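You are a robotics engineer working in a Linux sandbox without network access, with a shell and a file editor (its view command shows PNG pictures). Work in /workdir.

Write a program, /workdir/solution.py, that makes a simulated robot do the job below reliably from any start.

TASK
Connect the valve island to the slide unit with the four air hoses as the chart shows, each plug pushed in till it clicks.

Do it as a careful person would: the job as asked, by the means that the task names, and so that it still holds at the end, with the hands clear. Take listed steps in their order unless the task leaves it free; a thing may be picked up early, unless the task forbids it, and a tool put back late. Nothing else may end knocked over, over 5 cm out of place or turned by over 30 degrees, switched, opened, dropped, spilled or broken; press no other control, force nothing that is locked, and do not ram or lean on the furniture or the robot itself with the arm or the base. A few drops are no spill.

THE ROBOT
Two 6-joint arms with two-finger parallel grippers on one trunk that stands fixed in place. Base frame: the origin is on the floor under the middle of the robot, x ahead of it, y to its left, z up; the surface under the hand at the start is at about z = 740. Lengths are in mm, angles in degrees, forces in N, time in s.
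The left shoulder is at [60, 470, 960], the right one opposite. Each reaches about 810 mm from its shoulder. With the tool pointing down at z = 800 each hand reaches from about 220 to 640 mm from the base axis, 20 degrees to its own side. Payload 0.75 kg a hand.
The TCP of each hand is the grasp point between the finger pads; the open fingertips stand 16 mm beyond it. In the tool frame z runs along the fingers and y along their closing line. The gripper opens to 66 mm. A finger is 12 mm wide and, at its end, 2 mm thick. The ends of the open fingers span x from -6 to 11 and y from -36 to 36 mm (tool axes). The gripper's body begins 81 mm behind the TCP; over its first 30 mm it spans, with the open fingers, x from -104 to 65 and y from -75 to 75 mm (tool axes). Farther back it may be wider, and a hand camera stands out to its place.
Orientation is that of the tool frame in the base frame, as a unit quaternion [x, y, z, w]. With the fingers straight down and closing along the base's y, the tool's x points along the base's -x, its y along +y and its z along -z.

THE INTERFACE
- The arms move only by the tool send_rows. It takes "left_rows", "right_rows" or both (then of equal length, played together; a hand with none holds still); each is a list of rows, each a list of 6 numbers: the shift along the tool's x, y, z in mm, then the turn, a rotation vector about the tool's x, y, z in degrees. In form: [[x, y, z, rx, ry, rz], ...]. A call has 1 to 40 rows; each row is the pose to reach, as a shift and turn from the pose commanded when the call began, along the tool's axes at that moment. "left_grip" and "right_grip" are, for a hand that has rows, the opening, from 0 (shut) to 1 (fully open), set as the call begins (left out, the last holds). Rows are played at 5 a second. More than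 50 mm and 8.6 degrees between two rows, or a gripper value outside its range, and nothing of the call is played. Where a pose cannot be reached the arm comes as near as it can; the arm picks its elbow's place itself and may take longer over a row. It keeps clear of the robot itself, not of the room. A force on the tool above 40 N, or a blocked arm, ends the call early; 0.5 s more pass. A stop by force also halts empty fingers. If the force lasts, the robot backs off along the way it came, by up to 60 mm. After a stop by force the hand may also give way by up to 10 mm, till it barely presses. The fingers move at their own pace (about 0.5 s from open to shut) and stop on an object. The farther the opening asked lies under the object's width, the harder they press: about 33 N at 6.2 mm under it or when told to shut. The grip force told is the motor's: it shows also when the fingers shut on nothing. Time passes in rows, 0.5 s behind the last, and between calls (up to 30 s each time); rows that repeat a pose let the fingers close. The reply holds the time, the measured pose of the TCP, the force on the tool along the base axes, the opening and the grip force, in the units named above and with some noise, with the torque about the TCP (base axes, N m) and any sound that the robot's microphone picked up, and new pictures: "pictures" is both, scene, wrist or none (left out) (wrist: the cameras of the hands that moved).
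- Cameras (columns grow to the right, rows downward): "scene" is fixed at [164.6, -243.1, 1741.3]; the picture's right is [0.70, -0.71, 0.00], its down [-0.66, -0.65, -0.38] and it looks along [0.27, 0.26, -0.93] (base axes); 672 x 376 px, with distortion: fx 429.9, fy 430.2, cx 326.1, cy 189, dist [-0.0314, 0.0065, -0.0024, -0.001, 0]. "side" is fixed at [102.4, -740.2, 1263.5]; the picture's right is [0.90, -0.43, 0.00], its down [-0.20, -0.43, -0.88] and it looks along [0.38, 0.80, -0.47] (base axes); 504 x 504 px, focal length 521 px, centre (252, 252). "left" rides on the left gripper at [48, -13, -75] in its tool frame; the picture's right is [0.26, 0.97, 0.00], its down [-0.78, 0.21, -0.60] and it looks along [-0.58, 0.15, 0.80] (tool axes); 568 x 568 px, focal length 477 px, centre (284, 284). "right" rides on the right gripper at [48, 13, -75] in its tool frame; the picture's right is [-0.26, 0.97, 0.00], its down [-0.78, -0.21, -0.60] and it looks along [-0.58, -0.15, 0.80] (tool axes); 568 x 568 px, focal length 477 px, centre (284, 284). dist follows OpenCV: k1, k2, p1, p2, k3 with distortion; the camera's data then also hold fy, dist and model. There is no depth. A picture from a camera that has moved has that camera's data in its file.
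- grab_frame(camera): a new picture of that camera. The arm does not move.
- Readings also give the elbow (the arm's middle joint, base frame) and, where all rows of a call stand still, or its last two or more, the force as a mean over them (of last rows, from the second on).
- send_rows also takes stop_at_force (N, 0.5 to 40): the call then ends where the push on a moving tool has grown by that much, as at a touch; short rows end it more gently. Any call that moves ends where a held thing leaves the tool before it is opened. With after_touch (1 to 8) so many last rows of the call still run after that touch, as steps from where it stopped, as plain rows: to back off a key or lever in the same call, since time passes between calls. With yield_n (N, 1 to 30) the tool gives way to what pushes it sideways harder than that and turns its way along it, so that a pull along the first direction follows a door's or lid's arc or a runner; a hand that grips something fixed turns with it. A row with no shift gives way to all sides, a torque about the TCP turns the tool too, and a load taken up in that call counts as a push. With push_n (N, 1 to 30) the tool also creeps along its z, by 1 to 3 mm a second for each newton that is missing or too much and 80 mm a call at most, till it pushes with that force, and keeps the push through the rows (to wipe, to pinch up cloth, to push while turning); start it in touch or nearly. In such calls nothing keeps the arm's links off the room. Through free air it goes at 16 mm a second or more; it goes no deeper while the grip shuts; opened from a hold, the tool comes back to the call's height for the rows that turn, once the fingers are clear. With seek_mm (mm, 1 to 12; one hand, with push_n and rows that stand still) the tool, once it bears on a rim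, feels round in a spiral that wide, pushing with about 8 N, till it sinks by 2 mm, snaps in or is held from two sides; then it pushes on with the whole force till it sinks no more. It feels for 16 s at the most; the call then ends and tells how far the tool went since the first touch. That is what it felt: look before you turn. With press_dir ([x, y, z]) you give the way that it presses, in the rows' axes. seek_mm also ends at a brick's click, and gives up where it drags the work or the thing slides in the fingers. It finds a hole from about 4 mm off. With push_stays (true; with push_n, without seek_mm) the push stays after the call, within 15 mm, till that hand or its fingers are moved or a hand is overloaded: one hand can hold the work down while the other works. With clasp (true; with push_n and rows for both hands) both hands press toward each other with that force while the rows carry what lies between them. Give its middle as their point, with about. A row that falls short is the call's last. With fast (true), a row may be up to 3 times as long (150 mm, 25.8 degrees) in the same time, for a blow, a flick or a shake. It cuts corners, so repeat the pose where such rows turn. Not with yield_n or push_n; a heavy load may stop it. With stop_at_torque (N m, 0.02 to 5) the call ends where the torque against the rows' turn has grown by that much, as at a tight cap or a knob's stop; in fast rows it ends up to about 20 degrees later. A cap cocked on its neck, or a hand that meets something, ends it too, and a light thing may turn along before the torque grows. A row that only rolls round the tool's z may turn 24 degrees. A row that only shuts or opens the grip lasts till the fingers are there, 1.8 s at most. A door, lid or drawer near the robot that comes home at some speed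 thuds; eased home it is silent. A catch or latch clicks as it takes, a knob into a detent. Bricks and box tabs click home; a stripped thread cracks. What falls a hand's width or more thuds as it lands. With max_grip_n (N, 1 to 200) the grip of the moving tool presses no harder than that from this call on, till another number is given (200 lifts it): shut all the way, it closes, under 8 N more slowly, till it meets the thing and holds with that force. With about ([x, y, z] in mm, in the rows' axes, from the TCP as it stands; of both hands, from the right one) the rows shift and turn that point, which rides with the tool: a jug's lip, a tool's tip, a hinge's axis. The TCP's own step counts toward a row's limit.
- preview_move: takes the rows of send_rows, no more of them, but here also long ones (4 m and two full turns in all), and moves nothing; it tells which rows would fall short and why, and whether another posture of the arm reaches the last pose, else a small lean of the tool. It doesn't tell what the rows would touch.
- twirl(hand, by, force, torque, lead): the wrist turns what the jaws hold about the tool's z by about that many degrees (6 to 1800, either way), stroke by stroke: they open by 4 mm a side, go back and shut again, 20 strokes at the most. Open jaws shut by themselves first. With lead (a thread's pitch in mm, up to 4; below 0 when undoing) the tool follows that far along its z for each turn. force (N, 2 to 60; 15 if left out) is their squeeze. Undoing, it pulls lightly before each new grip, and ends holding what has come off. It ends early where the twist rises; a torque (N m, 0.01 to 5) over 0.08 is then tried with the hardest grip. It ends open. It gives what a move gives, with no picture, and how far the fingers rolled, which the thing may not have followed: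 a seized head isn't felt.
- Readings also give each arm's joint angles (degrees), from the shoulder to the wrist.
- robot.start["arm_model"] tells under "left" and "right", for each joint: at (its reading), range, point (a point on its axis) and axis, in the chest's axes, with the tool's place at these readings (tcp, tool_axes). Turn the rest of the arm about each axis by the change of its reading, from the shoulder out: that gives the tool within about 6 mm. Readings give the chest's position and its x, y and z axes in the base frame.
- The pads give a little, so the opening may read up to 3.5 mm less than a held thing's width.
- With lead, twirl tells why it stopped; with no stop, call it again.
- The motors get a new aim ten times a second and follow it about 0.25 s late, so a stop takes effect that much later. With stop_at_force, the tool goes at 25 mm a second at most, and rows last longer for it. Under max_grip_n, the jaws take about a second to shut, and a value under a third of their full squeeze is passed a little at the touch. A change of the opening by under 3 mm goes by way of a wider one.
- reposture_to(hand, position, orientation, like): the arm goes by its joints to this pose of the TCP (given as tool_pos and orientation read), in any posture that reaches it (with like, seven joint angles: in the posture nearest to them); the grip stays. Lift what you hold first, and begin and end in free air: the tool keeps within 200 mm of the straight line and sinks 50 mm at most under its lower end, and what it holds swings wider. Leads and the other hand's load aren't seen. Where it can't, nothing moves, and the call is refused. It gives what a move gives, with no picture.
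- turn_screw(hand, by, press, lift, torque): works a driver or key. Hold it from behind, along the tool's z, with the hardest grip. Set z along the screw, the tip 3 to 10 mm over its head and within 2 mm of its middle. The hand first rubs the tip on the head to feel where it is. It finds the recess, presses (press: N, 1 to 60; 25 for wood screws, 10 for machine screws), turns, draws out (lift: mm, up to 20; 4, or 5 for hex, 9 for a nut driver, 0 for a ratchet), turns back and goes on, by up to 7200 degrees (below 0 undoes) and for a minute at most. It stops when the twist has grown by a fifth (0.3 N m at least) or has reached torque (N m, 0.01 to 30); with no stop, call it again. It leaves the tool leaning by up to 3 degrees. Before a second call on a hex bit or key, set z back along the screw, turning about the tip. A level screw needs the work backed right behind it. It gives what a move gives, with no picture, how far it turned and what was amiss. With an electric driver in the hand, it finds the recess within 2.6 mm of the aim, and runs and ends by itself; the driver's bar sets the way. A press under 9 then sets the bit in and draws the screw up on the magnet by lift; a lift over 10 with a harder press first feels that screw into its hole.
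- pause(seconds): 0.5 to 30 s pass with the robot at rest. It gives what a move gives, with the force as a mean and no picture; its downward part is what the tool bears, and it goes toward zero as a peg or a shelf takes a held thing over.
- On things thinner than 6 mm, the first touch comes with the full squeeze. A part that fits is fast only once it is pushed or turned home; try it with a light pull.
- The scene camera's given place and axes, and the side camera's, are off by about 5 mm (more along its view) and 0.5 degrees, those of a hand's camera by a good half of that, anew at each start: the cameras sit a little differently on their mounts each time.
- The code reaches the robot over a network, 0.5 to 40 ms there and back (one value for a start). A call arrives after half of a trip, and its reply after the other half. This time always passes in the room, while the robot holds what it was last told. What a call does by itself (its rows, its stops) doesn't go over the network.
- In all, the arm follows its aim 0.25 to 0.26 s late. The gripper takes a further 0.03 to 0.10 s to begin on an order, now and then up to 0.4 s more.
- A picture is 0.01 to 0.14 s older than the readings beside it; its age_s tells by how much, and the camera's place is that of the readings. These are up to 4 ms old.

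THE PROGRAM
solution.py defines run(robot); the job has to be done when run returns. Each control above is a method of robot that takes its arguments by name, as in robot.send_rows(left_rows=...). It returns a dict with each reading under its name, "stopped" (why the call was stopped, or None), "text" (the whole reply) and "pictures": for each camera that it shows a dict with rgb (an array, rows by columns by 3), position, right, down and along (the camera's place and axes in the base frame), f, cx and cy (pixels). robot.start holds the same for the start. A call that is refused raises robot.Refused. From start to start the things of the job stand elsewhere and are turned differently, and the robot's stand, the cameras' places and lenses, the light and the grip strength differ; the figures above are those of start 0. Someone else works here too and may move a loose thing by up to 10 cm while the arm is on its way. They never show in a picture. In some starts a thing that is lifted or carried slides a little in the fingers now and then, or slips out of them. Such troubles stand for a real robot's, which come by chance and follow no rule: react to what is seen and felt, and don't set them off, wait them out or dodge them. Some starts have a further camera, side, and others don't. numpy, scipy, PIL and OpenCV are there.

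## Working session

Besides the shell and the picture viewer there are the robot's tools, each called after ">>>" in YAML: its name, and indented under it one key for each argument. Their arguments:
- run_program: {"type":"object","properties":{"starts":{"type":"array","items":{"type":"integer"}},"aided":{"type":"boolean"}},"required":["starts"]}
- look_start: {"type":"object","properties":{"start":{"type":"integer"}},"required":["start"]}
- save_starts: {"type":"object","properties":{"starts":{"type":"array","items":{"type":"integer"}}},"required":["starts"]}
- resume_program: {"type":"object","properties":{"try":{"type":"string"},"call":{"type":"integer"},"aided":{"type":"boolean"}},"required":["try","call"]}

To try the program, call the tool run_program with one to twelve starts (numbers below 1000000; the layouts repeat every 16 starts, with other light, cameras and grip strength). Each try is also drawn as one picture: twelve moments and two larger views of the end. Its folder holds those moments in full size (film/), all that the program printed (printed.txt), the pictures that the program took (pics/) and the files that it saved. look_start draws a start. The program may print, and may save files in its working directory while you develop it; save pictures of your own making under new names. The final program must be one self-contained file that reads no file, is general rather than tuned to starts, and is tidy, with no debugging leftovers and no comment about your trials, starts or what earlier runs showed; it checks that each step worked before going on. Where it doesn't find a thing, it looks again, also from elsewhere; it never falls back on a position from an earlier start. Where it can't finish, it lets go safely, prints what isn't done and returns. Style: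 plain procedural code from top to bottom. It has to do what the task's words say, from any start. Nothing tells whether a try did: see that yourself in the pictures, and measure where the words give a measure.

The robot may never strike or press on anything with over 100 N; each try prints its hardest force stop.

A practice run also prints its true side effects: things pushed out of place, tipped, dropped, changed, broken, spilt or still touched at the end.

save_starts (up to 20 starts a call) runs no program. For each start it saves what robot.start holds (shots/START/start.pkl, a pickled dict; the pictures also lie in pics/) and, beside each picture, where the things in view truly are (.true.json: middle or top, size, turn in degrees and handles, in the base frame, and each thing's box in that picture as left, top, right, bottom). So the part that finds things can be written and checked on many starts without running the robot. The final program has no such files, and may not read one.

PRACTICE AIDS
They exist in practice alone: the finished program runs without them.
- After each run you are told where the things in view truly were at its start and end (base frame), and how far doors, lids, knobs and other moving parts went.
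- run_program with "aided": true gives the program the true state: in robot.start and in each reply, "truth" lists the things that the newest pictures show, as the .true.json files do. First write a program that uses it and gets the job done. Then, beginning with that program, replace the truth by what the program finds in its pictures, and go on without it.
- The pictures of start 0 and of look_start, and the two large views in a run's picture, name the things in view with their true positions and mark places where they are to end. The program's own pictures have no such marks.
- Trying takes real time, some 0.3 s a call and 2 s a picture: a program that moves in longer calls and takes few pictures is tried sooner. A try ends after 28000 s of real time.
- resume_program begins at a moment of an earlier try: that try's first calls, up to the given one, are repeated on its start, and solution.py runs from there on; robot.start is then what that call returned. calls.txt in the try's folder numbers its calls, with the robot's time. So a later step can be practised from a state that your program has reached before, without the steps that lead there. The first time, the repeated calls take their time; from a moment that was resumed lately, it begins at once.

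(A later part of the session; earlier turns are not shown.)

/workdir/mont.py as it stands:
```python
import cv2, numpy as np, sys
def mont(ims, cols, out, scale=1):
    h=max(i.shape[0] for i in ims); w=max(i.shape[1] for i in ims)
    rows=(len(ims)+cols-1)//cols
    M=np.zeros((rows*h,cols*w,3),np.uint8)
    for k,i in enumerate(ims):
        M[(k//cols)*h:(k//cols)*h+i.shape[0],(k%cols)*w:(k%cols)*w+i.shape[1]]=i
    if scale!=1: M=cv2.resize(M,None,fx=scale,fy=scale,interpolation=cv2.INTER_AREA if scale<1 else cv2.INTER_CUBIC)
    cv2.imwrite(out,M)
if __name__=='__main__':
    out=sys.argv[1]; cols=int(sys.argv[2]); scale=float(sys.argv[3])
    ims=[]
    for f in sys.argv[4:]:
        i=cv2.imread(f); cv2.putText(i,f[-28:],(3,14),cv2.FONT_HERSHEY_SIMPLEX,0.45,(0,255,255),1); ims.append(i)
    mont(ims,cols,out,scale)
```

View /workdir/v/a.png

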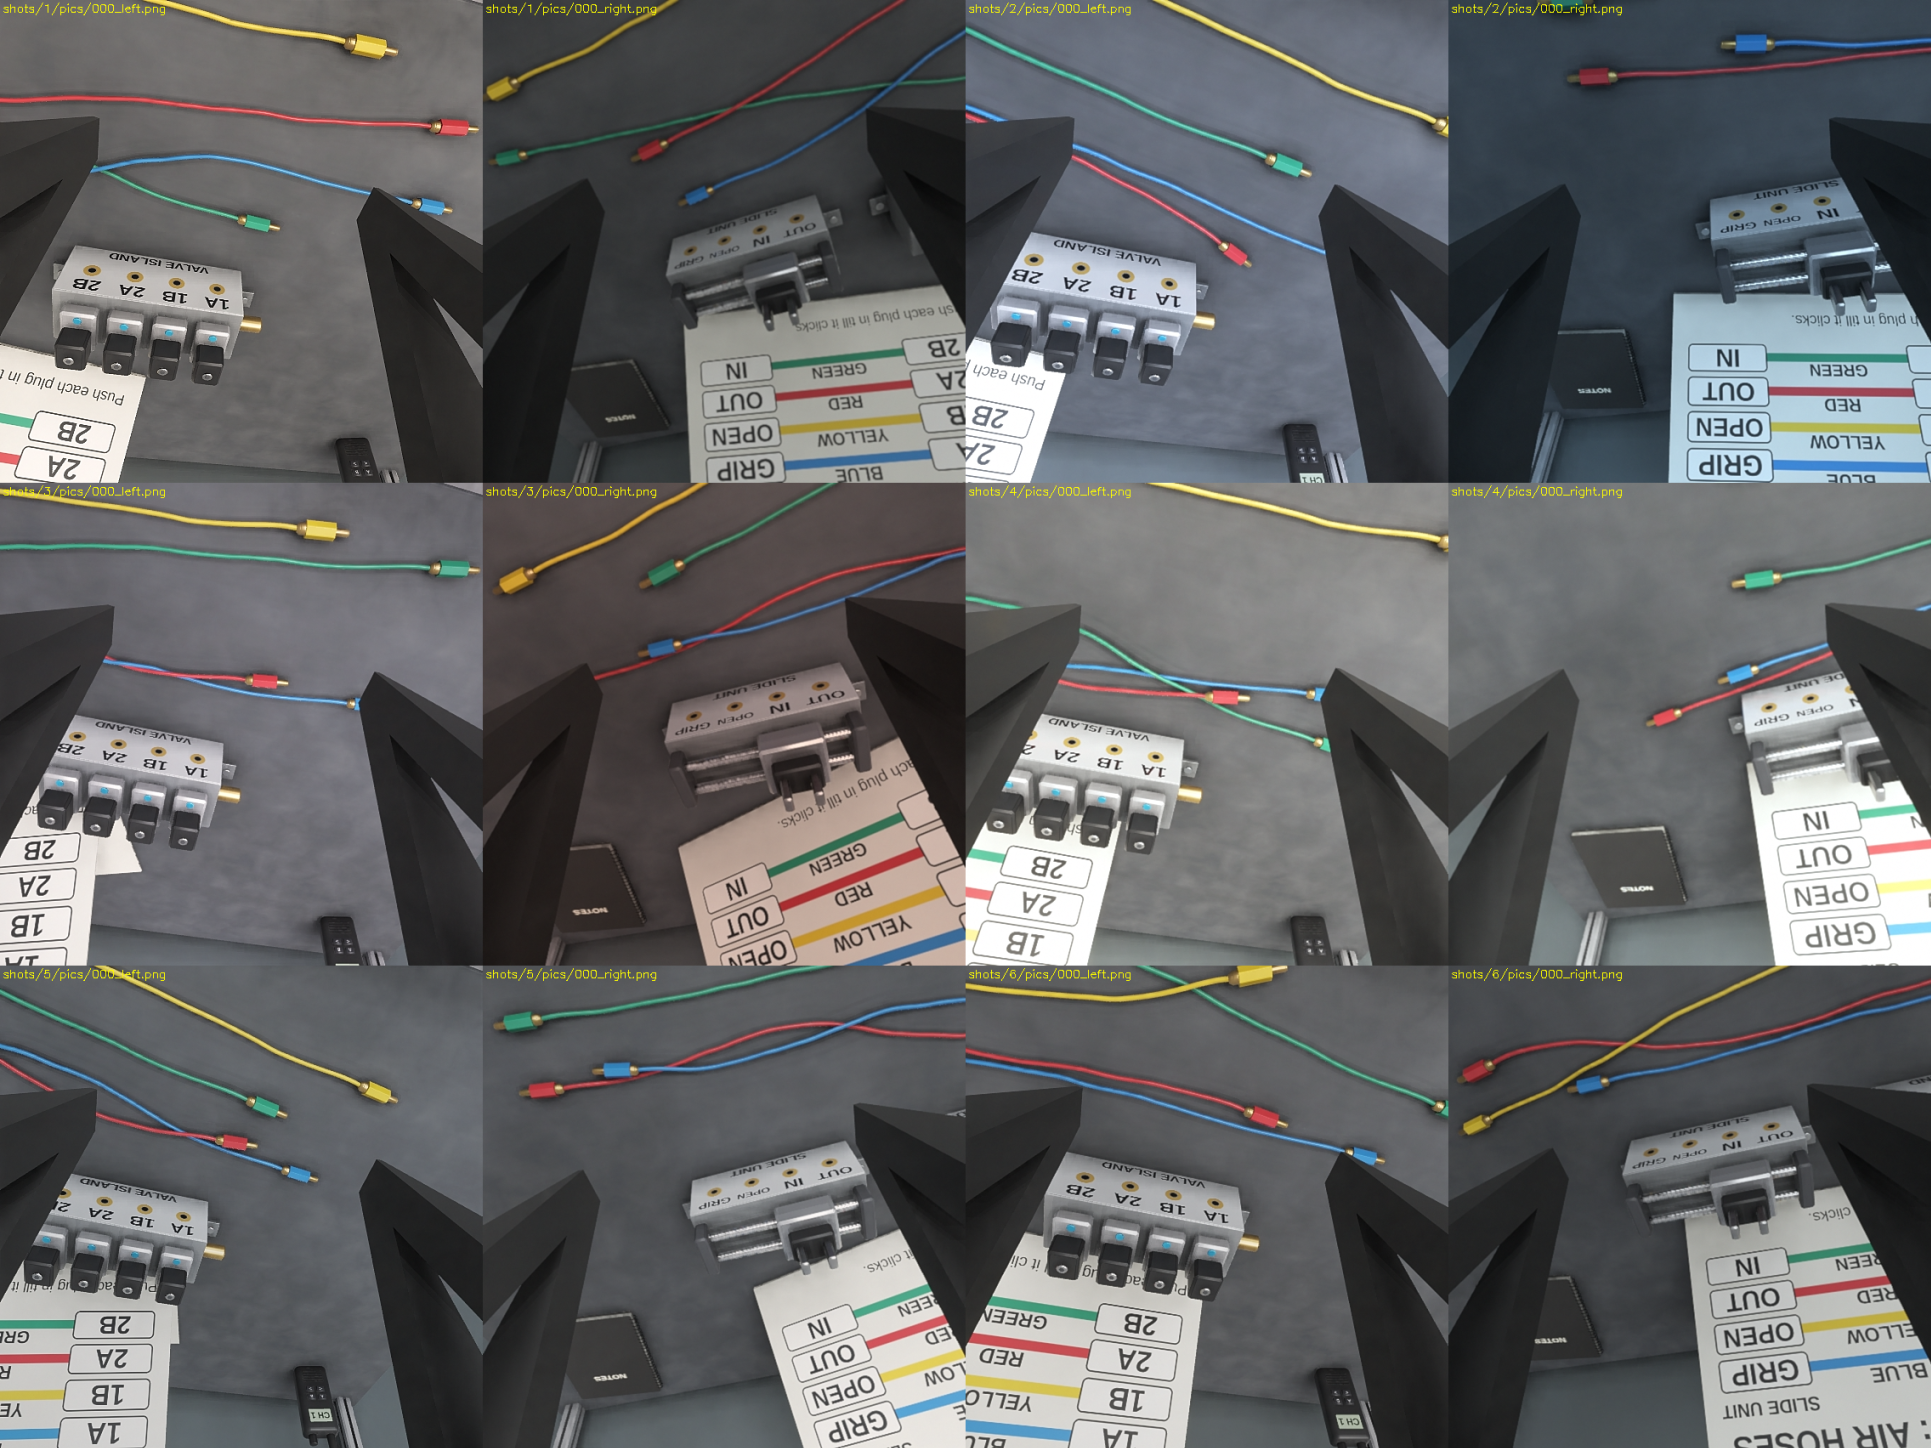

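View /workdir/v/b.png

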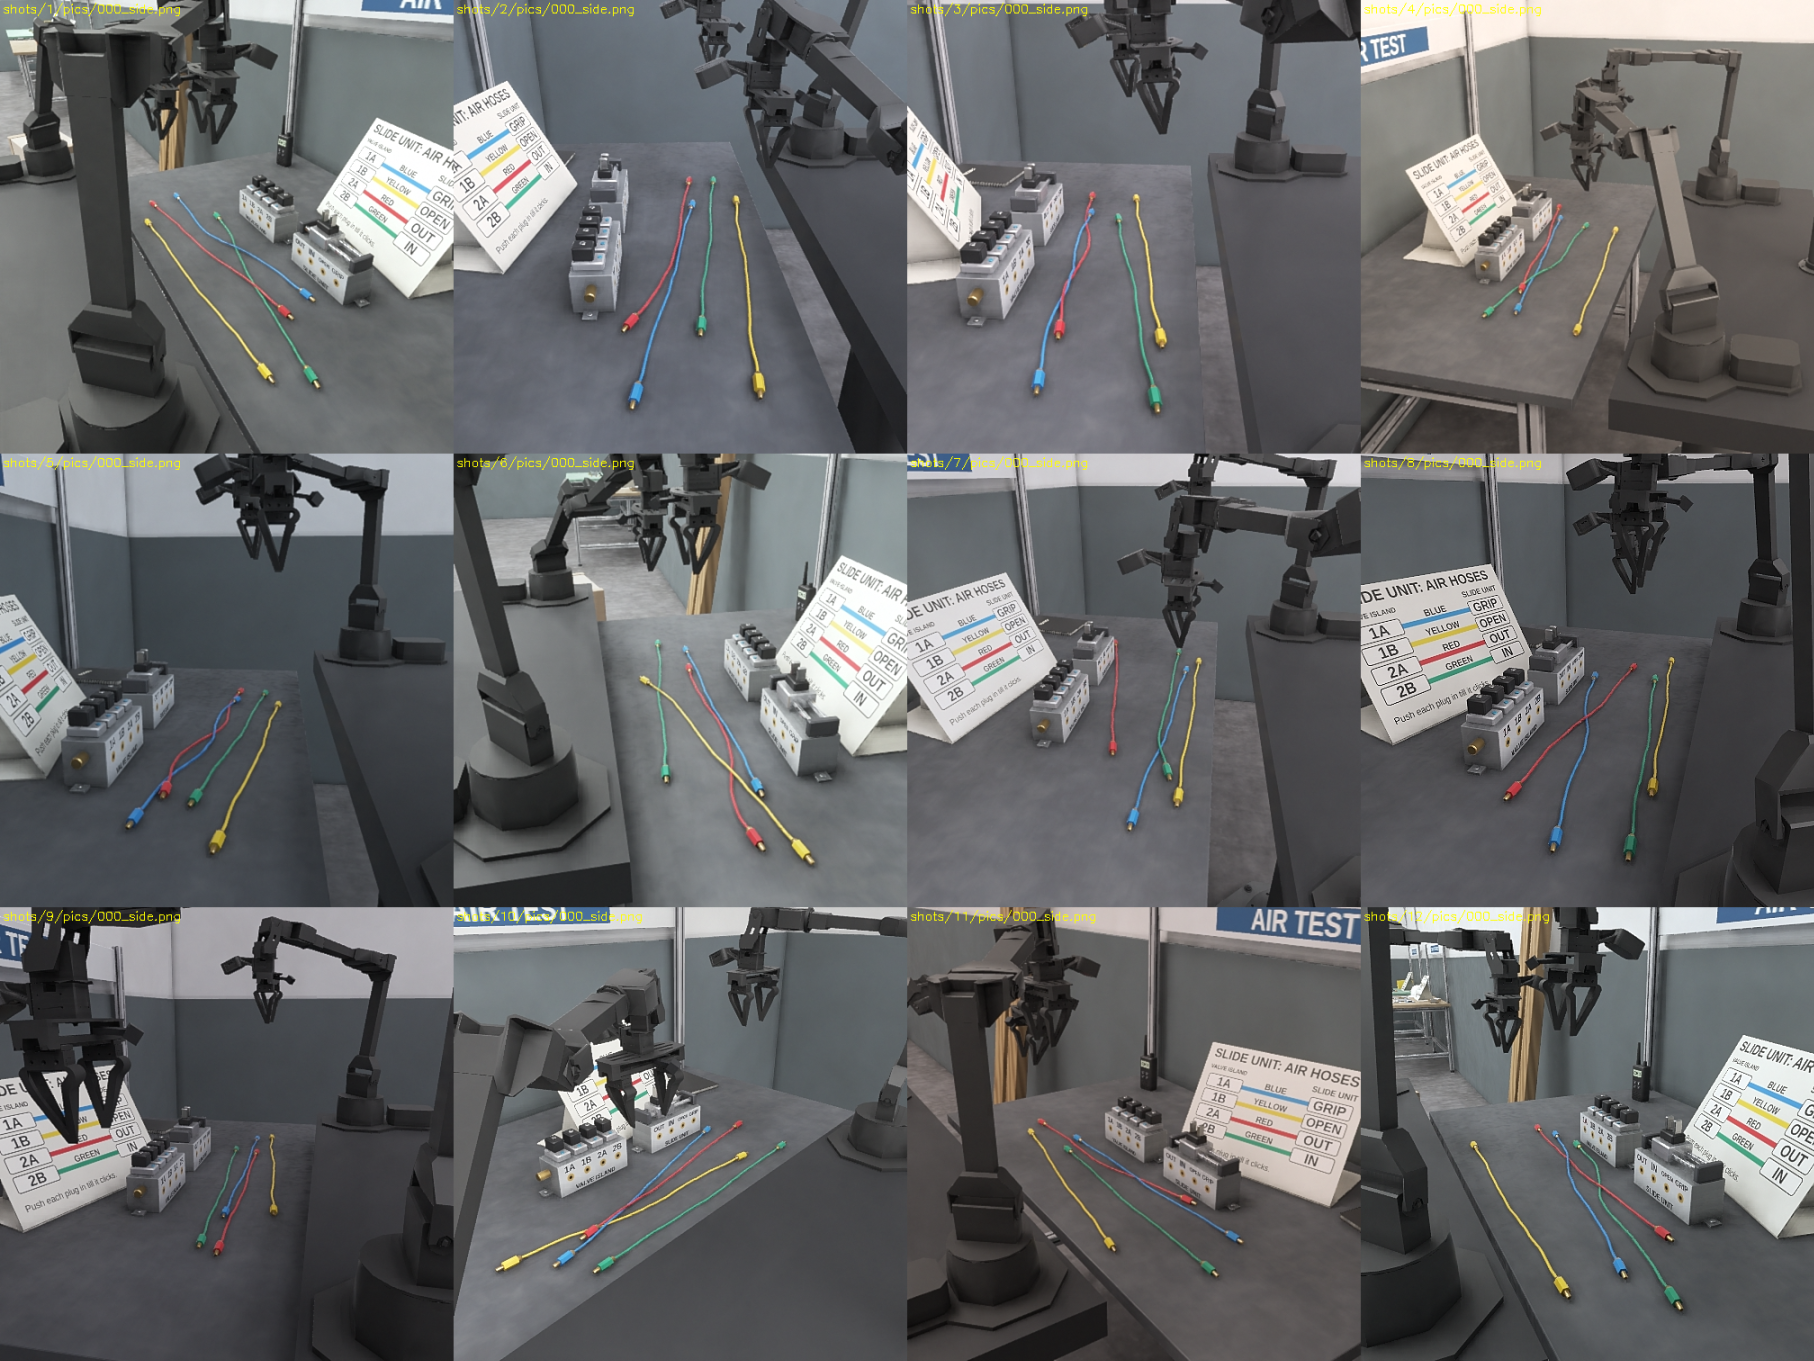

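```bash
cd /workdir; cat > solution.py <<'E'
import numpy as np, pickle, time
from scipy.spatial.transform import Rotation as Rot

LOG=[]
def pose(r,h):
    return np.array(r[h+'_tool_pos'],float), Rot.from_quat(r[h+'_orientation']).as_matrix()
def orient(yaw,tilt):
    R0=np.diag([-1.,1,-1])
    return Rot.from_euler('z',yaw,degrees=True).as_matrix()@Rot.from_euler('y',-tilt,degrees=True).as_matrix()@R0
def rows_to(r,h,p,R,n=None):
    p0,R0=pose(r,h)
    d=R0.T@(np.array(p)-p0); w=np.degrees(Rot.from_matrix(R0.T@R).as_rotvec())
    n=n or int(max(1,np.ceil(np.linalg.norm(d)/30),np.ceil(np.linalg.norm(w)/7)))
    return [list(np.r_[d,w]*(i+1)/n) for i in range(n)]
def run(robot):
    r=robot.start
    print([a for a in dir(robot) if not a.startswith('_')])
    def go(h,p,R,pic='none',**k):
        nonlocal r
        t0=time.time()
        r=robot.send_rows(**{h+'_rows':rows_to(r,h,p,R)},pictures=pic,**k)
        p1,R1=pose(r,h)
        print(h,'t',r['t'],'err',np.round(p1-p,1),np.round(np.degrees(Rot.from_matrix(R1@R.T).as_rotvec()),1),'F',r[h+'_contact_force'],r['stopped'],'real %.1f'%(time.time()-t0))
        LOG.append(r)
    for h,y in (('left',90),('right',-150)):
        for p,yaw,tilt in (([430,y,880],0,0),([470,y,830],0,20),([500,y,800],0,30),([520,y,790],0,30),([500,y+40,800],-10,30),([500,y-40,800],10,30)):
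            go(h,p,orient(yaw,tilt))
            go(h,p,orient(yaw,tilt))
            go(h,p,orient(yaw,tilt),'wrist')
        go(h,[400,y*2,900],orient(0,0))
    print(r['text']); print(r.keys())
    for h,p,yaw in (('left',[326,278],90),('right',[328,-317],-90)):
        for z,tilt,g in ((860,0,1),(800,0,1),(800,25,0.5),(775,25,0.4)):
            go(h,p+[z],orient(yaw,tilt))
            go(h,p+[z],orient(yaw,tilt),'wrist',**{h+'_grip':g})
        go(h,p+[850],orient(yaw,25),'both',**{h+'_grip':0})
    pickle.dump(LOG,open('log.pkl','wb'))
E
```

```text
(no output)
```

>>> run_program:
  starts: [0]
  aided: true

```text
start 0: the program ran to its end; ended at 58 s after 56 calls; force stops 1, the hardest at 40 N; side effects: none; picture: runs/002_start0/film.png
truly, at the start (base frame, mm): blue air hose middle [425.0, 57.0, 743.0]; blue plug middle [388.0, 349.0, 746.0], turned -172.0 degrees; blue plug middle [489.0, -231.0, 746.0], turned -153.0 degrees; yellow air hose middle [276.0, -18.0, 743.0]; yellow plug middle [282.0, 279.0, 746.0], turned 175.0 degrees; yellow plug middle [271.0, -316.0, 746.0], turned 175.0 degrees; red air hose middle [487.0, 20.0, 743.0]; red plug middle [532.0, 314.0, 746.0], turned 166.0 degrees; red plug middle [428.0, -271.0, 746.0], turned 171.0 degrees; green air hose middle [327.0, -20.0, 743.0]; green plug middle [326.0, 278.0, 746.0], turned 176.0 degrees; green plug middle [328.0, -317.0, 746.0], turned 177.0 degrees
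truly, at the end (base frame, mm): blue air hose middle [425.0, 57.0, 743.0]; blue plug middle [388.0, 349.0, 746.0], turned -172.0 degrees; blue plug middle [489.0, -231.0, 746.0], turned -153.0 degrees; yellow air hose middle [276.0, -18.0, 743.0]; yellow plug middle [282.0, 279.0, 746.0], turned 175.0 degrees; yellow plug middle [271.0, -316.0, 746.0], turned 175.0 degrees; red air hose middle [487.0, 20.0, 743.0]; red plug middle [532.0, 314.0, 746.0], turned 166.0 degrees; red plug middle [428.0, -271.0, 746.0], turned 171.0 degrees; green air hose middle [327.0, -20.0, 743.0]; green plug middle [326.0, 278.0, 746.0], turned 176.0 degrees; green plug middle [328.0, -317.0, 746.0], turned 177.0 degrees
41.0]
left_elbow: [190.8, 359.1, 1208.8]
right_tool_pos: [403.1, -300.4, 899.9]
right_orientation: [-0.004, 1.0, -0.001, 0.001]
right_contact_force: [2.0, 0.4, 0.1]
right_wrist_torque: [-0.03, -0.03, 0.03]
right_width: 62.8
right_grip_force: 0.1
right_joint angles: [26.4, 11.6, 0.0, 106.8, -0.1, 61.6, 26.0]
right_elbow: [165.6, -419.2, 1243.4]
right joints allow a turn about the tool's z of: [150.0, -200.0]
chest position: [0.1, 0.2, 959.9]
chest axes: [[1.0, 0.0, 0.0], [0.0, 1.0, 0.0], [0.0, 0.0, 1.0]]
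stops so far: 1, the hardest at 40 N
dict_keys(['stopped', 'text', 't', 'left_tool_pos', 'left_orientation', 'left_contact_force', 'left_wrist_torque', 'left_width', 'left_grip_force', 'left_joint angles', 'left_elbow', 'right_tool_pos', 'right_orientation', 'right_contact_force', 'right_wrist_torque', 'right_width', 'right_grip_force', 'right_joint angles', 'right_elbow', "right joints allow a turn about the tool's z of", 'chest position', 'chest axes', 'stops so far', 'truth', 'pictures'])
left t 37.9 err [ 0.2 -2.  -2.2] [ 0.2  0.4 -0.3] F [1.6, -0.9, -0.5] None real 2.1
left t 38.6 err [-0.4  0.2  0.6] [-0.1 -0.2  0.2] F [1.5, -1.6, -1.7] None real 1.3
left t 39.7 err [ 3.7 -2.1  6.6] [-0.7 -0.9  0.2] F [0.1, -0.3, 0.8] None real 0.7
left t 40.4 err [0.6 0.5 0.4] [-0.2 -0.2  0.2] F [1.0, -0.4, 0.6] None real 1.1
left t 41.7 err [-3.2  3.2 -2.8] [0.3 0.6 0. ] F [-1.6, 1.9, 0.5] None real 1.1
left t 43.0 err [ 1.  -0.6  0.3] [ 0.2 -0.1  0.1] F [0.0, 0.6, 0.5] None real 1.8
left t 43.7 err [ 2.1 -2.1  1.5] [-0.3 -0.5 -0.1] F [0.6, 0.5, 0.4] None real 0.6
left t 44.4 err [ 0.8 -0.7  0. ] [-0.1 -0.2 -0.1] F [-0.1, -0.2, 1.1] None real 1.3
left t 45.7 err [-5.   3.4 -9.3] [ 1.   1.4 -0.4] F [-0.9, 0.0, -1.5] None real 2.2
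right t 48.8 err [ 0.5 -0.5  2.1] [ 0.2 -0.2 -0.3] F [1.2, -0.1, 0.0] None real 1.9
right t 50.1 err [ 0.7 -0.2  1.9] [ 0.1 -0.4 -0.2] F [0.2, -0.2, 0.4] None real 1.5
right t 51.2 err [3.1 1.9 3.3] [ 0.4 -0.7  0.3] F [0.5, 0.4, 1.6] None real 0.7
right t 51.9 err [-0.8  0.6  0.1] [0.2 0.  0.3] F [0.2, -0.7, -0.1] None real 1.8
right t 53.2 err [-4.5 -3.3 -2.8] [-0.1  0.6 -0.2] F [-1.4, -0.6, 0.4] None real 1.1
right t 54.4 err [-0.9 -0.7 -1. ] [-0.4  0.3 -0.4] F [-1.7, -1.2, -0.7] None real 1.8
right t 55.2 err [2.  2.1 3.1] [ 0.3 -0.3  0.1] F [-0.3, -0.6, 0.7] None real 0.6
right t 56.4 err [ 1.9  1.1 -0.9] [-0.  -0.1  0.2] F [0.3, 0.7, 0.9] None real 1.9
right t 57.5 err [-4.1 -4.2 -7.8] [-1.   1.1 -0.1] F [-0.3, 0.0, -1.1] None real 2.6
```

```bash
cd /workdir; ls runs/002_start0 runs/002_start0/pics; head -60 runs/002_start0/printed.txt; head -5 runs/002_start0/calls.txt; python3 mont.py v/a.png 4 0.85 $(ls runs/002_start0/pics/*.png | grep -v 000_ | head -12)
```

```text
runs/002_start0:
calls.txt
film
film.png
log.pkl
pics
printed.txt
solution.py

runs/002_start0/pics:
000_left.json
000_left.png
000_right.json
000_right.png
000_scene.json
000_scene.png
000_side.json
000_side.png
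003_left.json
003_left.png
007_left.json
007_left.png
010_left.json
010_left.png
013_left.json
013_left.png
017_left.json
017_left.png
020_left.json
020_left.png
025_right.json
025_right.png
028_right.json
028_right.png
032_right.json
032_right.png
035_right.json
035_right.png
039_right.json
039_right.png
042_right.json
042_right.png
046_left.json
046_left.png
048_left.json
048_left.png
051_left.json
051_left.png
053_left.json
053_left.png
054_left.json
054_left.png
054_scene.json
054_scene.png
056_right.json
056_right.png
059_right.json
059_right.png
061_right.json
061_right.png
063_right.json
063_right.png
065_right.json
065_right.png
065_scene.json
065_scene.png
['Refused', 'start']
left t 2.0 err [-2.9  2.   1. ] [0.2 0.2 0. ] F [-2.6, 2.4, 0.7] None real 1.3
left t 2.7 err [ 1.1 -1.7 -0.2] [-0.1 -0.1  0. ] F [-2.1, 2.3, 0.2] None real 0.5
left t 3.4 err [ 1.2 -1.8 -0.3] [-0.2 -0.2  0. ] F [1.4, -1.9, 0.5] None real 1.5
left t 4.5 err [2.4 1.5 5.2] [-0.3  0.4  0.6] F [0.6, -1.1, 1.5] None real 0.8
left t 5.2 err [ 0.9  0.2 -0.8] [-0.1 -0.5 -0. ] F [-0.1, -1.2, 1.1] None real 0.6
left t 5.9 err [-1.2  1.9 -3. ] [ 0.5  0.2 -0.3] F [-2.4, 2.7, 0.6] None real 2.0
left t 6.8 err [ 0.1 -2.5  2.4] [-0.4  0.1  0.2] F [1.3, 0.1, 1.3] None real 0.8
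left t 7.6 err [ 0.2 -0.8  0. ] [ 0.1 -0.3 -0.2] F [0.3, -1.0, 1.4] None real 0.6
left t 8.3 err [ 0.1 -0.6 -0.3] [ 0.1 -0.3 -0.2] F [0.6, -1.0, 0.8] None real 1.6
left t 9.0 err [-4.3  2.8 -1.8] [ 0.2  0.6 -0.2] F [-2.2, 2.7, 0.8] None real 0.4
left t 9.7 err [-0.5 -0.2 -1.7] [0.1 0.3 0.5] F [-3.2, 3.6, 1.1] None real 0.7
left t 10.4 err [-0.3 -0.3 -1.7] [-0.   0.3  0.5] F [-2.7, 1.7, 1.0] None real 1.5
left t 11.4 err [ 1.   1.2 -9.7] [ 0.8  0.  -0.6] F [2.1, -2.0, -1.4] None real 0.9
left t 12.2 err [ 0.9 -1.2  0.5] [-0.3 -0.1 -0.3] F [2.8, -1.5, -1.4] None real 0.6
left t 12.9 err [-0.7  2.6 -0.6] [0.3 0.2 0.2] F [1.2, -0.9, -1.5] None real 1.6
left t 14.0 err [ 1.1 -2.4 10.8] [-0.5 -0.8 -0.7] F [-2.4, 3.3, 0.8] None real 0.8
left t 14.7 err [ 0.2 -1.   1.2] [-0.2 -0.   0. ] F [-2.7, 3.7, 0.9] None real 0.5
left t 15.4 err [ 0.6 -0.6  1.2] [-0.3 -0.   0.3] F [-2.0, 2.1, 0.6] None real 1.5
left t 17.3 err [ 1.9 -1.  -6.2] [0.7 0.1 0.2] F [2.2, -2.3, -0.9] None real 1.5
right t 19.0 err [-3.1 -0.7  2.3] [-0.2  0.5 -0.1] F [-2.0, -1.6, -0.3] None real 1.9
right t 19.8 err [2.1 1.5 0.8] [ 0.5 -0.3 -0.1] F [-1.3, -2.0, 1.0] None real 0.6
right t 20.5 err [1.6 1.  0. ] [ 0.3 -0.1 -0.1] F [-0.9, 0.7, 0.3] None real 1.4
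right t 21.6 err [0.7 0.1 2.2] [ 0.   0.2 -0.1] F [0.6, 0.6, 1.4] None real 0.8
right t 22.3 err [ 0.5 -0.4  0.5] [-0.2 -0.   0.2] F [0.7, 0.7, 0.8] None real 0.6
right t 23.0 err [-0.1  0.3 -0.9] [ 0.2 -0.3 -0.1] F [0.6, 0.2, 1.1] None real 1.6
right t 23.9 err [-0.6  0.4  0.5] [-0.2  0.3 -0.1] F [0.4, 0.8, 0.8] None real 1.1
right t 24.6 err [ 0.2  0.2 -1.4] [-0.  -0.4  0.1] F [0.3, 0.7, 1.0] None real 0.5
right t 25.4 err [-1.7  0.6 -2.7] [0.2 0.1 0.2] F [0.6, 1.0, 0.0] None real 1.4
right t 26.2 err [-8.   0.   1.6] [-0.8  0.7  1.3] F [-16.3, -10.1, 10.9] None real 0.6
right t 27.2 err [-7.8  3.2  1.3] [-1.8  0.7  1.5] F [-2.5, -1.1, 1.1] stopped in row 1 (right hand): the force on the tool passed its limit at 40 N (the readings are from after the stop); the commanded pose is now the measured one real 0.8
right t 27.9 err [-7.7  3.6  0.6] [-1.2  0.7  1.6] F [-13.9, -8.2, 9.9] None real 1.4
right t 28.9 err [  5.7 -27.3  -8.8] [-1.7  1.4 -2.5] F [-21.9, -19.5, 7.2] None real 0.7
right t 29.6 err [4.9 5.3 0.1] [ 0.9 -0.8 -0.6] F [-0.3, -1.5, 2.1] None real 1.1
right t 30.3 err [-2.1 17.4  0.5] [ 1.6 -1.1  1.4] F [2.4, 2.3, -1.9] None real 1.3
right t 31.6 err [0.1 0.3 2.2] [ 0.   0.  -0.4] F [2.6, 2.6, -1.5] None real 0.9
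right t 32.3 err [-0.4  1.8  2.2] [0.4 0.  0.1] F [1.2, 2.7, -1.8] None real 0.6
right t 33.0 err [-0.5  0.2  1.4] [ 0.3 -0.3  0.2] F [2.7, 1.6, -0.7] None real 1.4
right t 34.8 err [ 3.1 -0.4 -0.1] [-0.1 -0.1  0.5] F [2.0, 0.4, 0.1] None real 0.9
t: 34.8
left_tool_pos: [400.2, 179.8, 894.6]
left_orientation: [-0.003, 1.0, 0.006, -0.003]
left_contact_force: [-0.1, -0.9, 0.5]
left_wrist_torque: [-0.01, -0.04, 0.02]
left_width: 66.0
left_grip_force: 0.1
left_joint angles: [40.6, 23.4, 0.0, 89.6, -0.2, 67.8, 41.0]
left_elbow: [190.8, 359.1, 1208.8]
right_tool_pos: [403.1, -300.4, 899.9]
right_orientation: [-0.004, 1.0, -0.001, 0.001]
right_contact_force: [2.0, 0.4, 0.1]
right_wrist_torque: [-0.03, -0.03, 0.03]
right_width: 62.8
right_grip_force: 0.1
right_joint angles: [26.4, 11.6, 0.0, 106.8, -0.1, 61.6, 26.0]
right_elbow: [165.6, -419.2, 1243.4]
right joints allow a turn about the tool's z of: [150.0, -200.0]
chest position: [0.1, 0.2, 959.9]
chest axes: [[1.0, 0.0, 0.0], [0.0, 1.0, 0.0], [0.0, 0.0, 1.0]]
stops so far: 1, the hardest at 40 N
1 2.0 s send_rows
2 2.7 s send_rows
3 3.4 s send_rows
4 4.5 s send_rows
5 5.2 s send_rows
```

View /workdir/v/a.png

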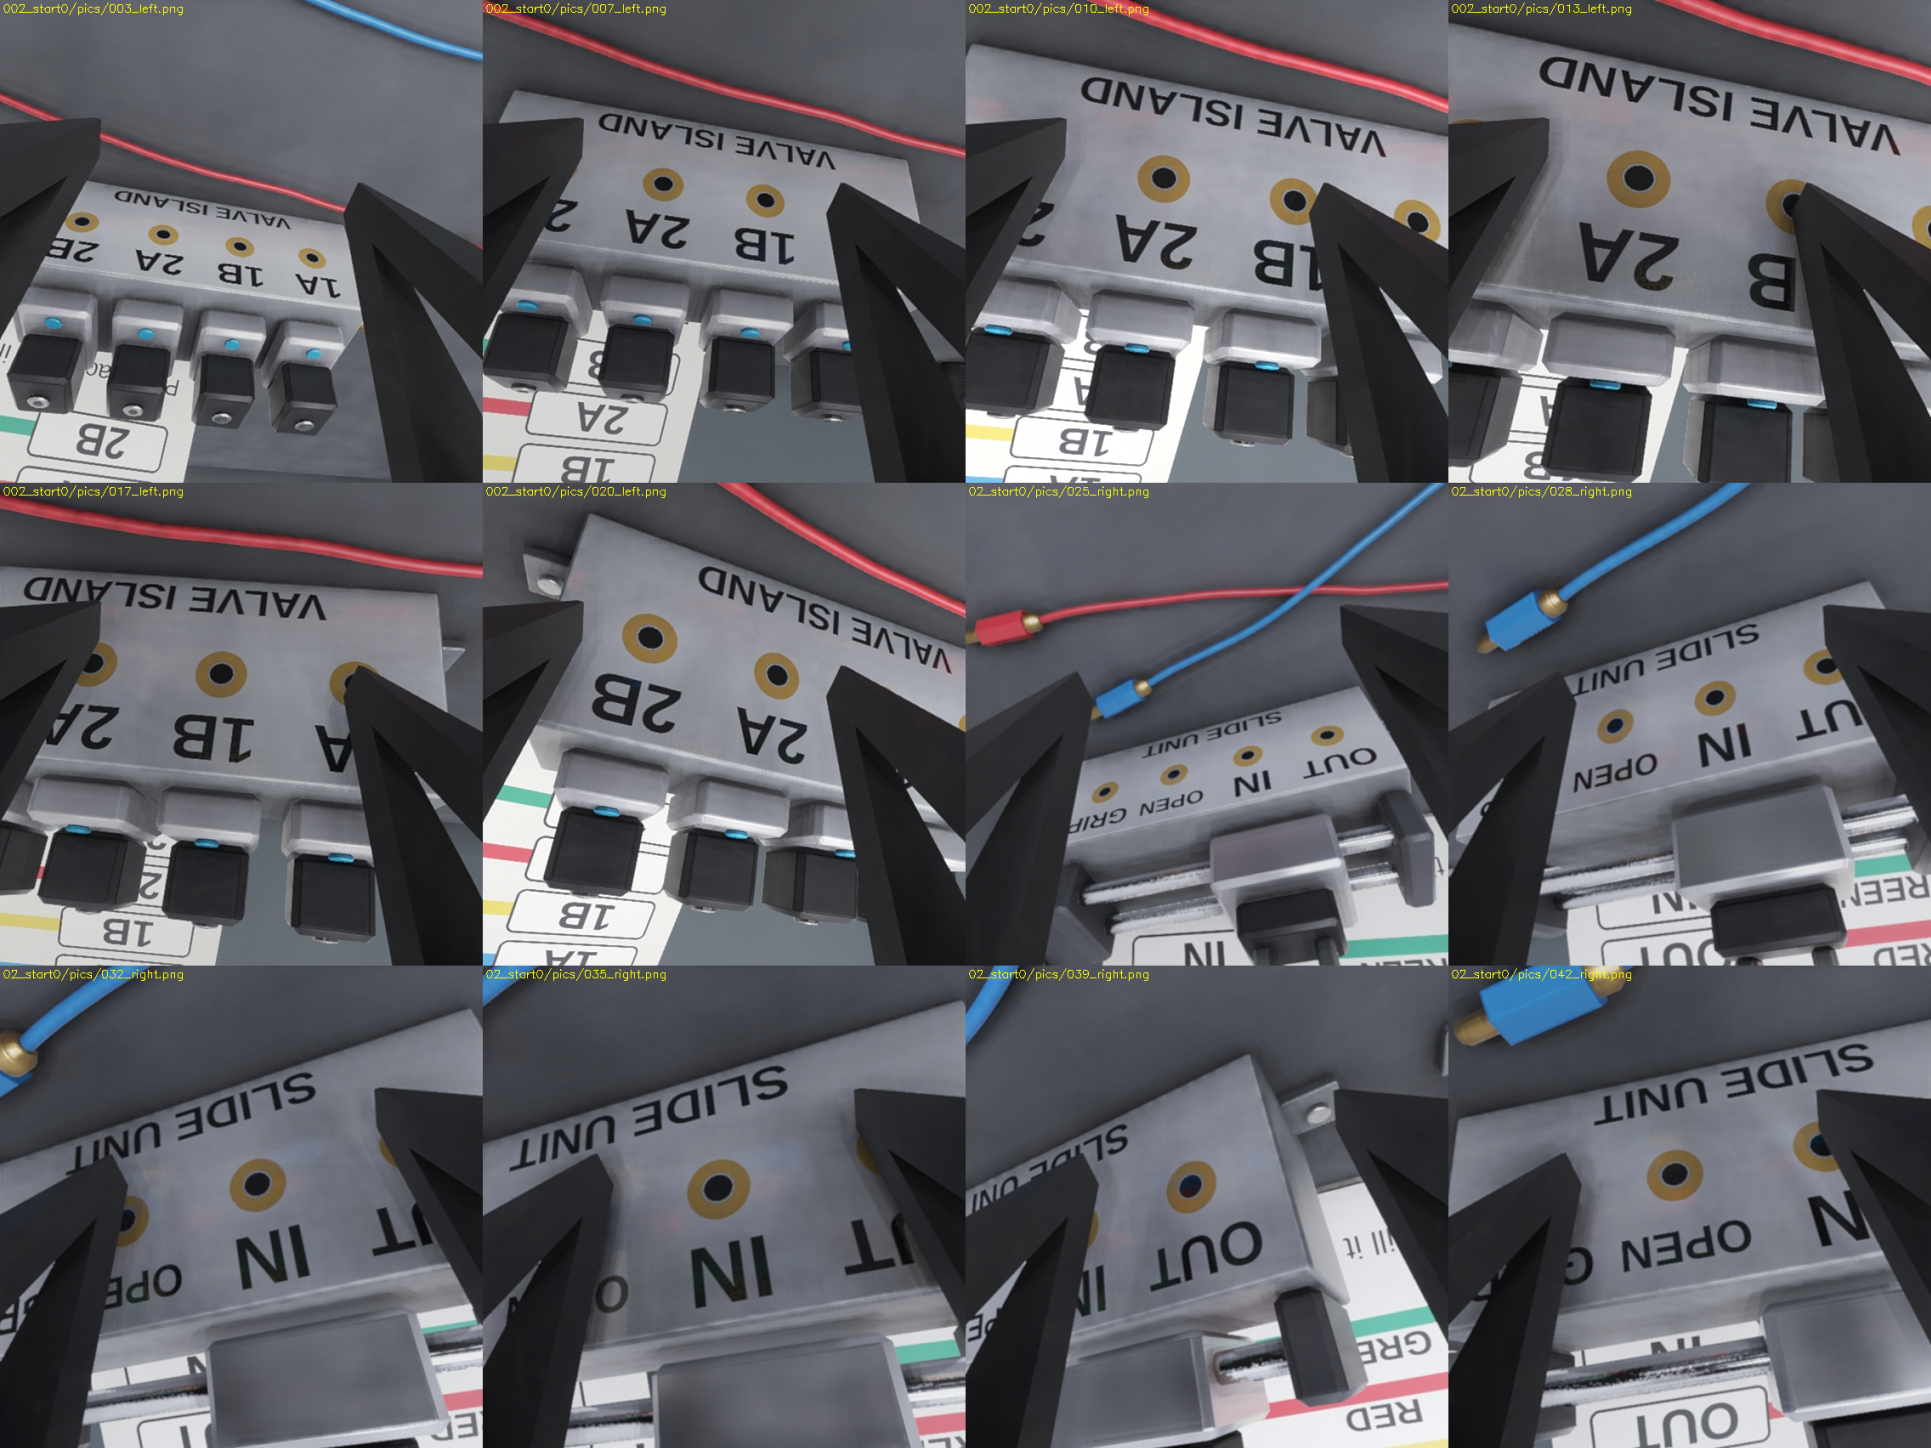

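```bash
cd /workdir; python3 mont.py v/a.png 4 0.85 $(ls runs/002_start0/pics/*.png | grep -v 000_ | tail -12)
```

```text
(no output)
```

View /workdir/v/a.png

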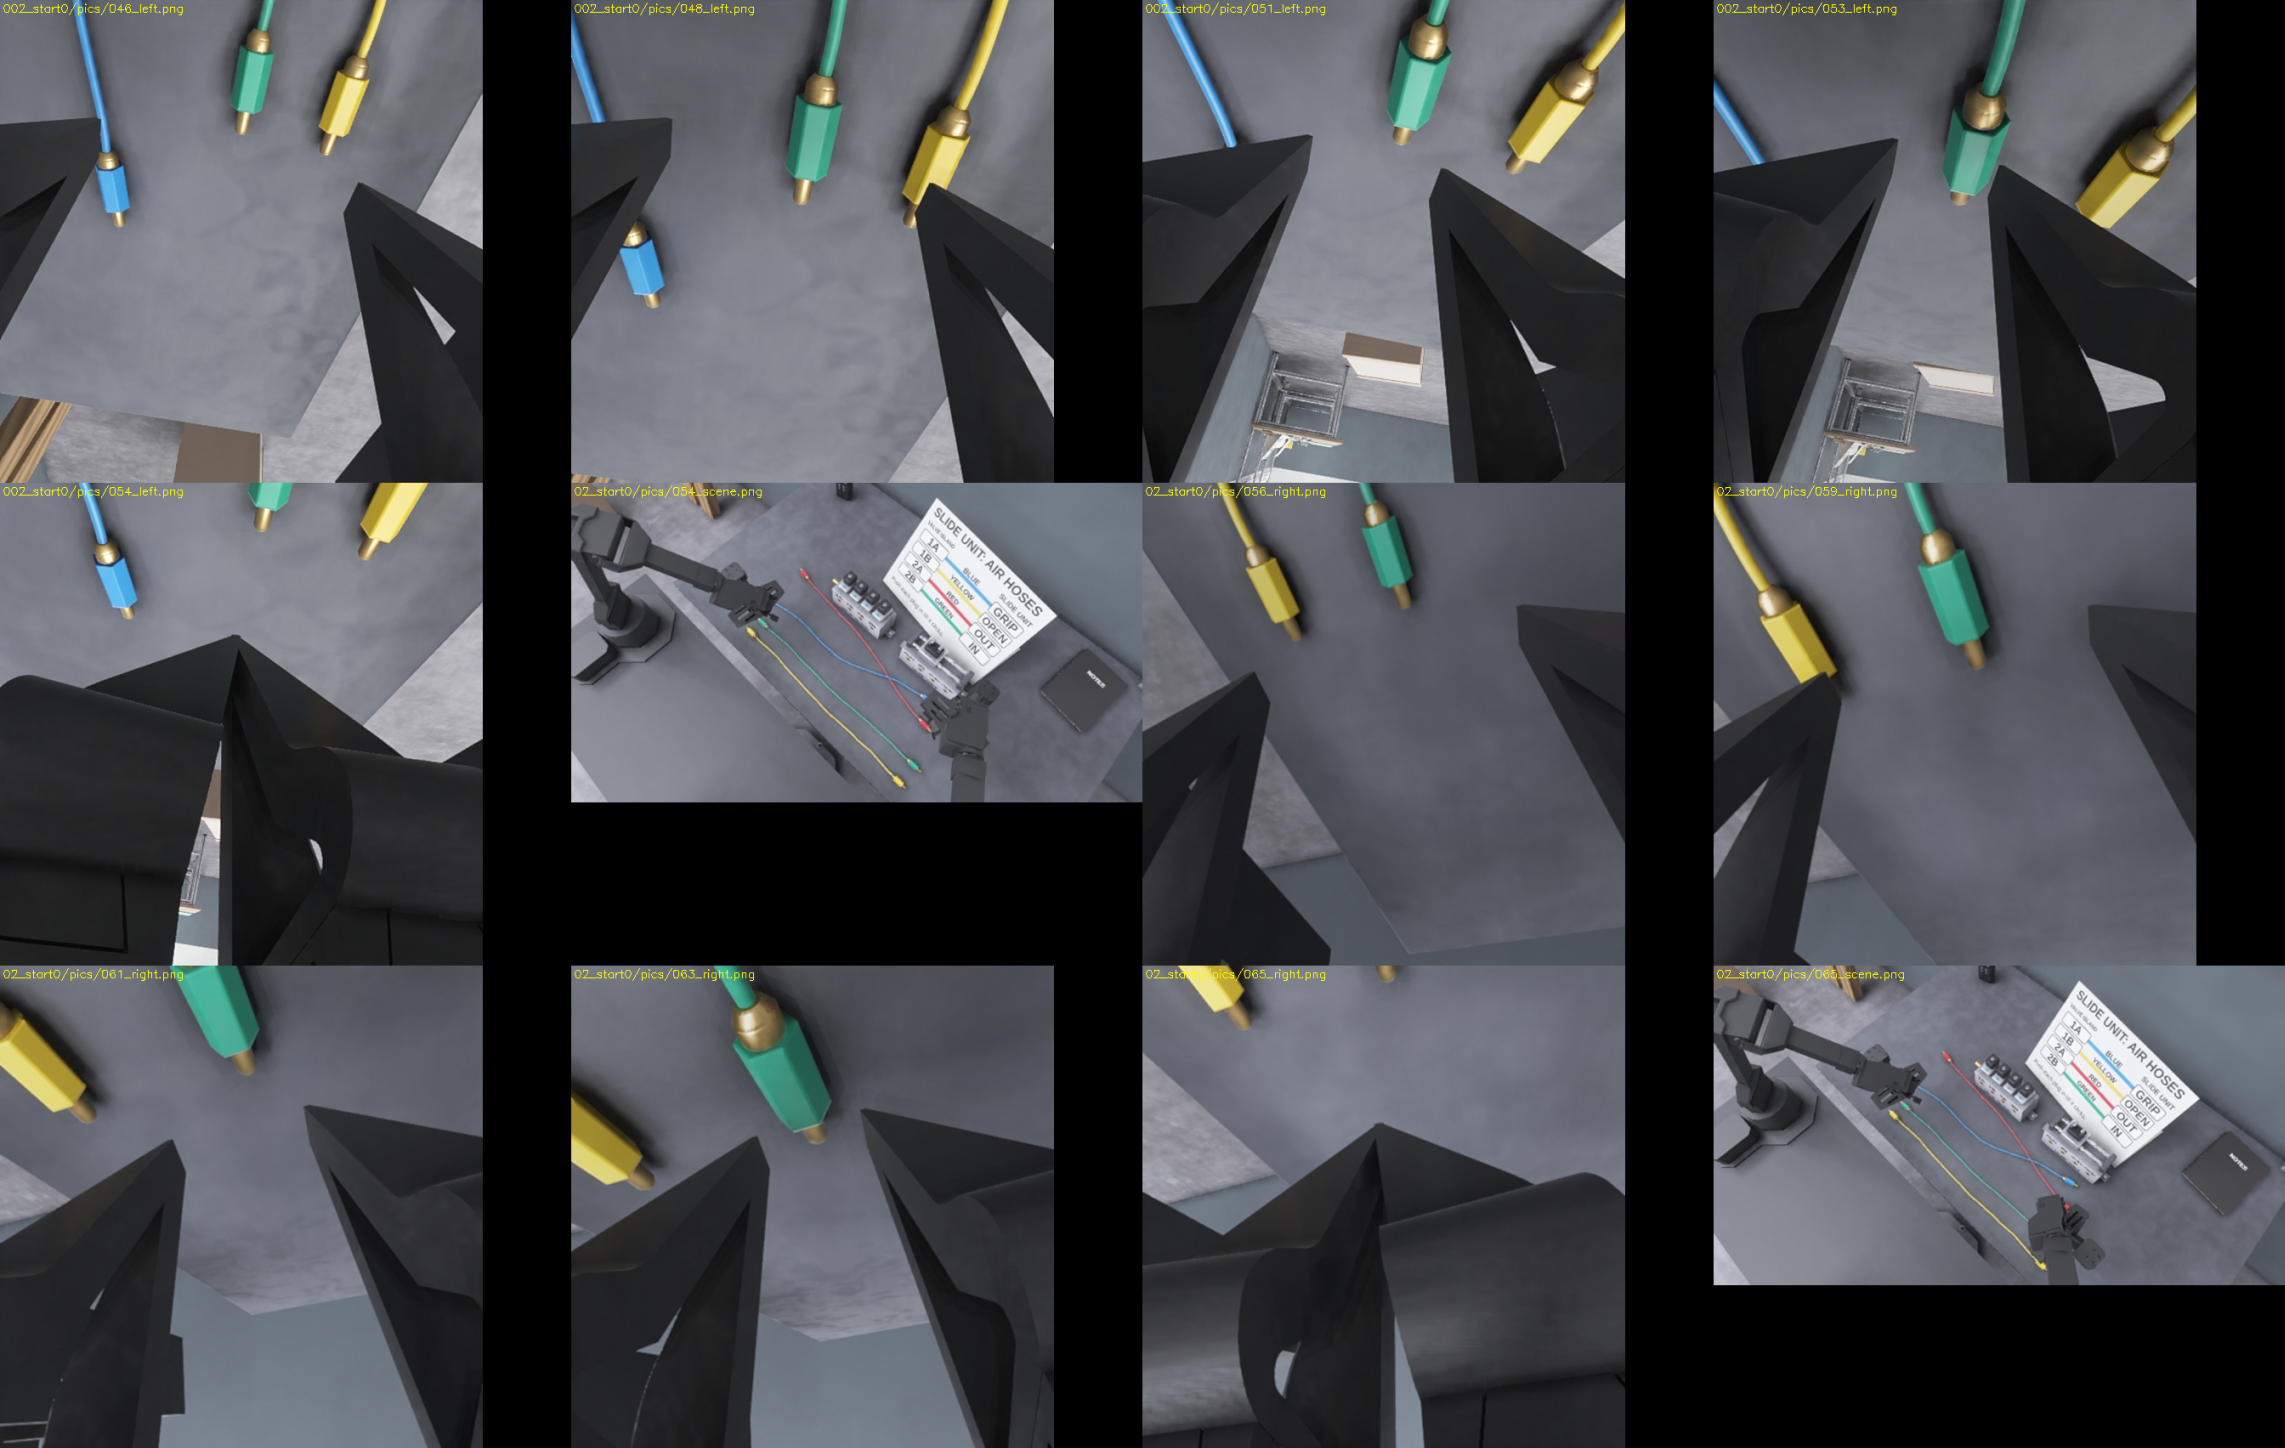

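View /workdir/runs/002_start0/film.png

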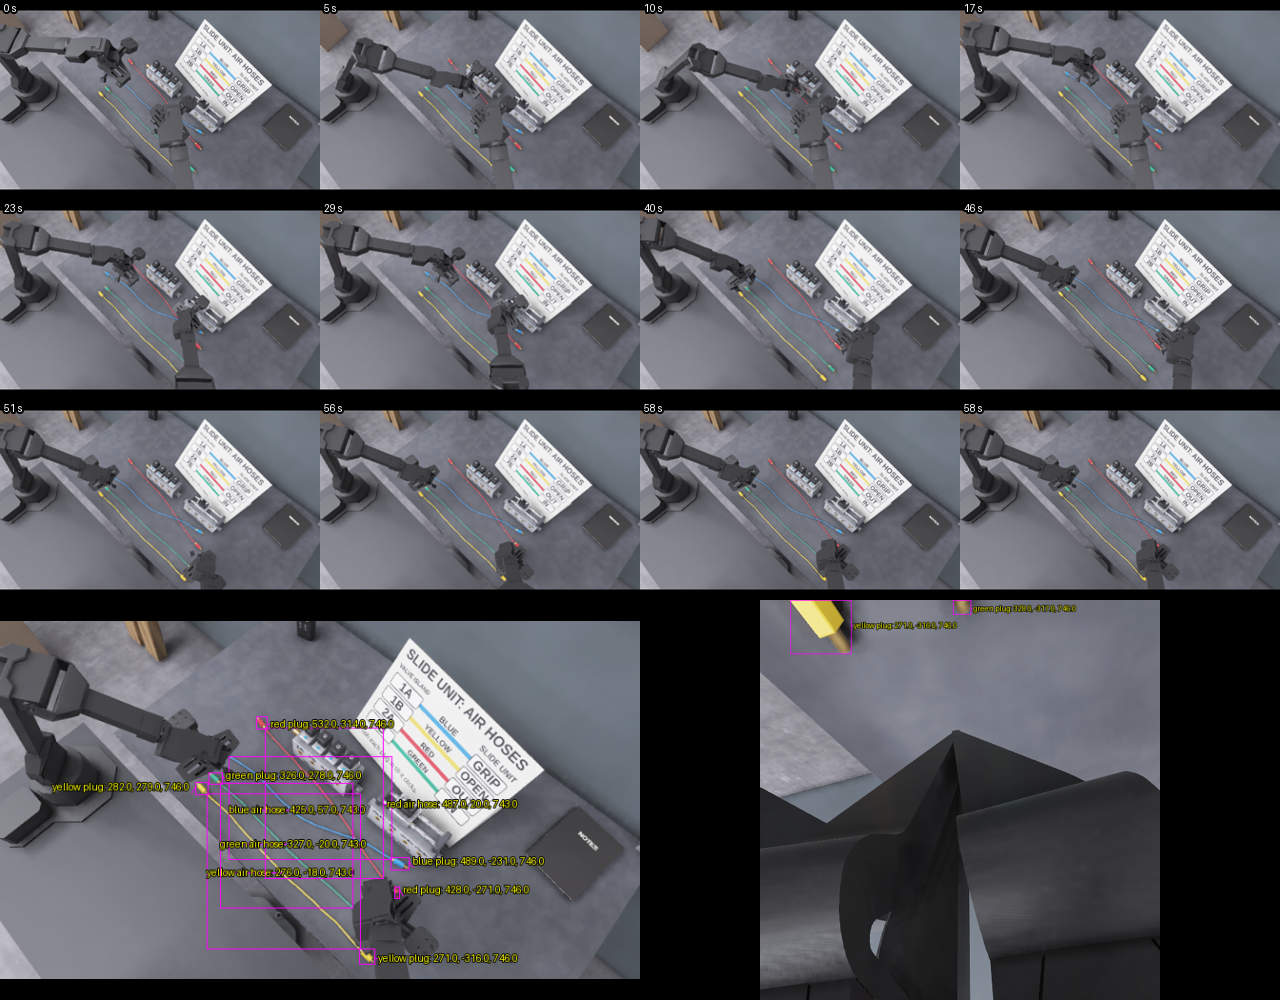

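```bash
cd /workdir; python3 - <<'E'
import cv2, numpy as np
from mont import mont
def crop(f,x,y,w,s):
    i=cv2.imread('runs/002_start0/pics/'+f+'.png')
    return cv2.resize(i[y:y+w,x:x+w],None,fx=s,fy=s,interpolation=cv2.INTER_CUBIC)
mont([crop('048_left',190,60,200,3),crop('063_right',140,20,200,3),crop('042_right',0,0,200,3),crop('013_left',170,130,100,6),crop('028_right',10,70,150,4),crop('046_left',260,20,200,3)],3,'v/a.png')
E
```

```text
(no output)
```

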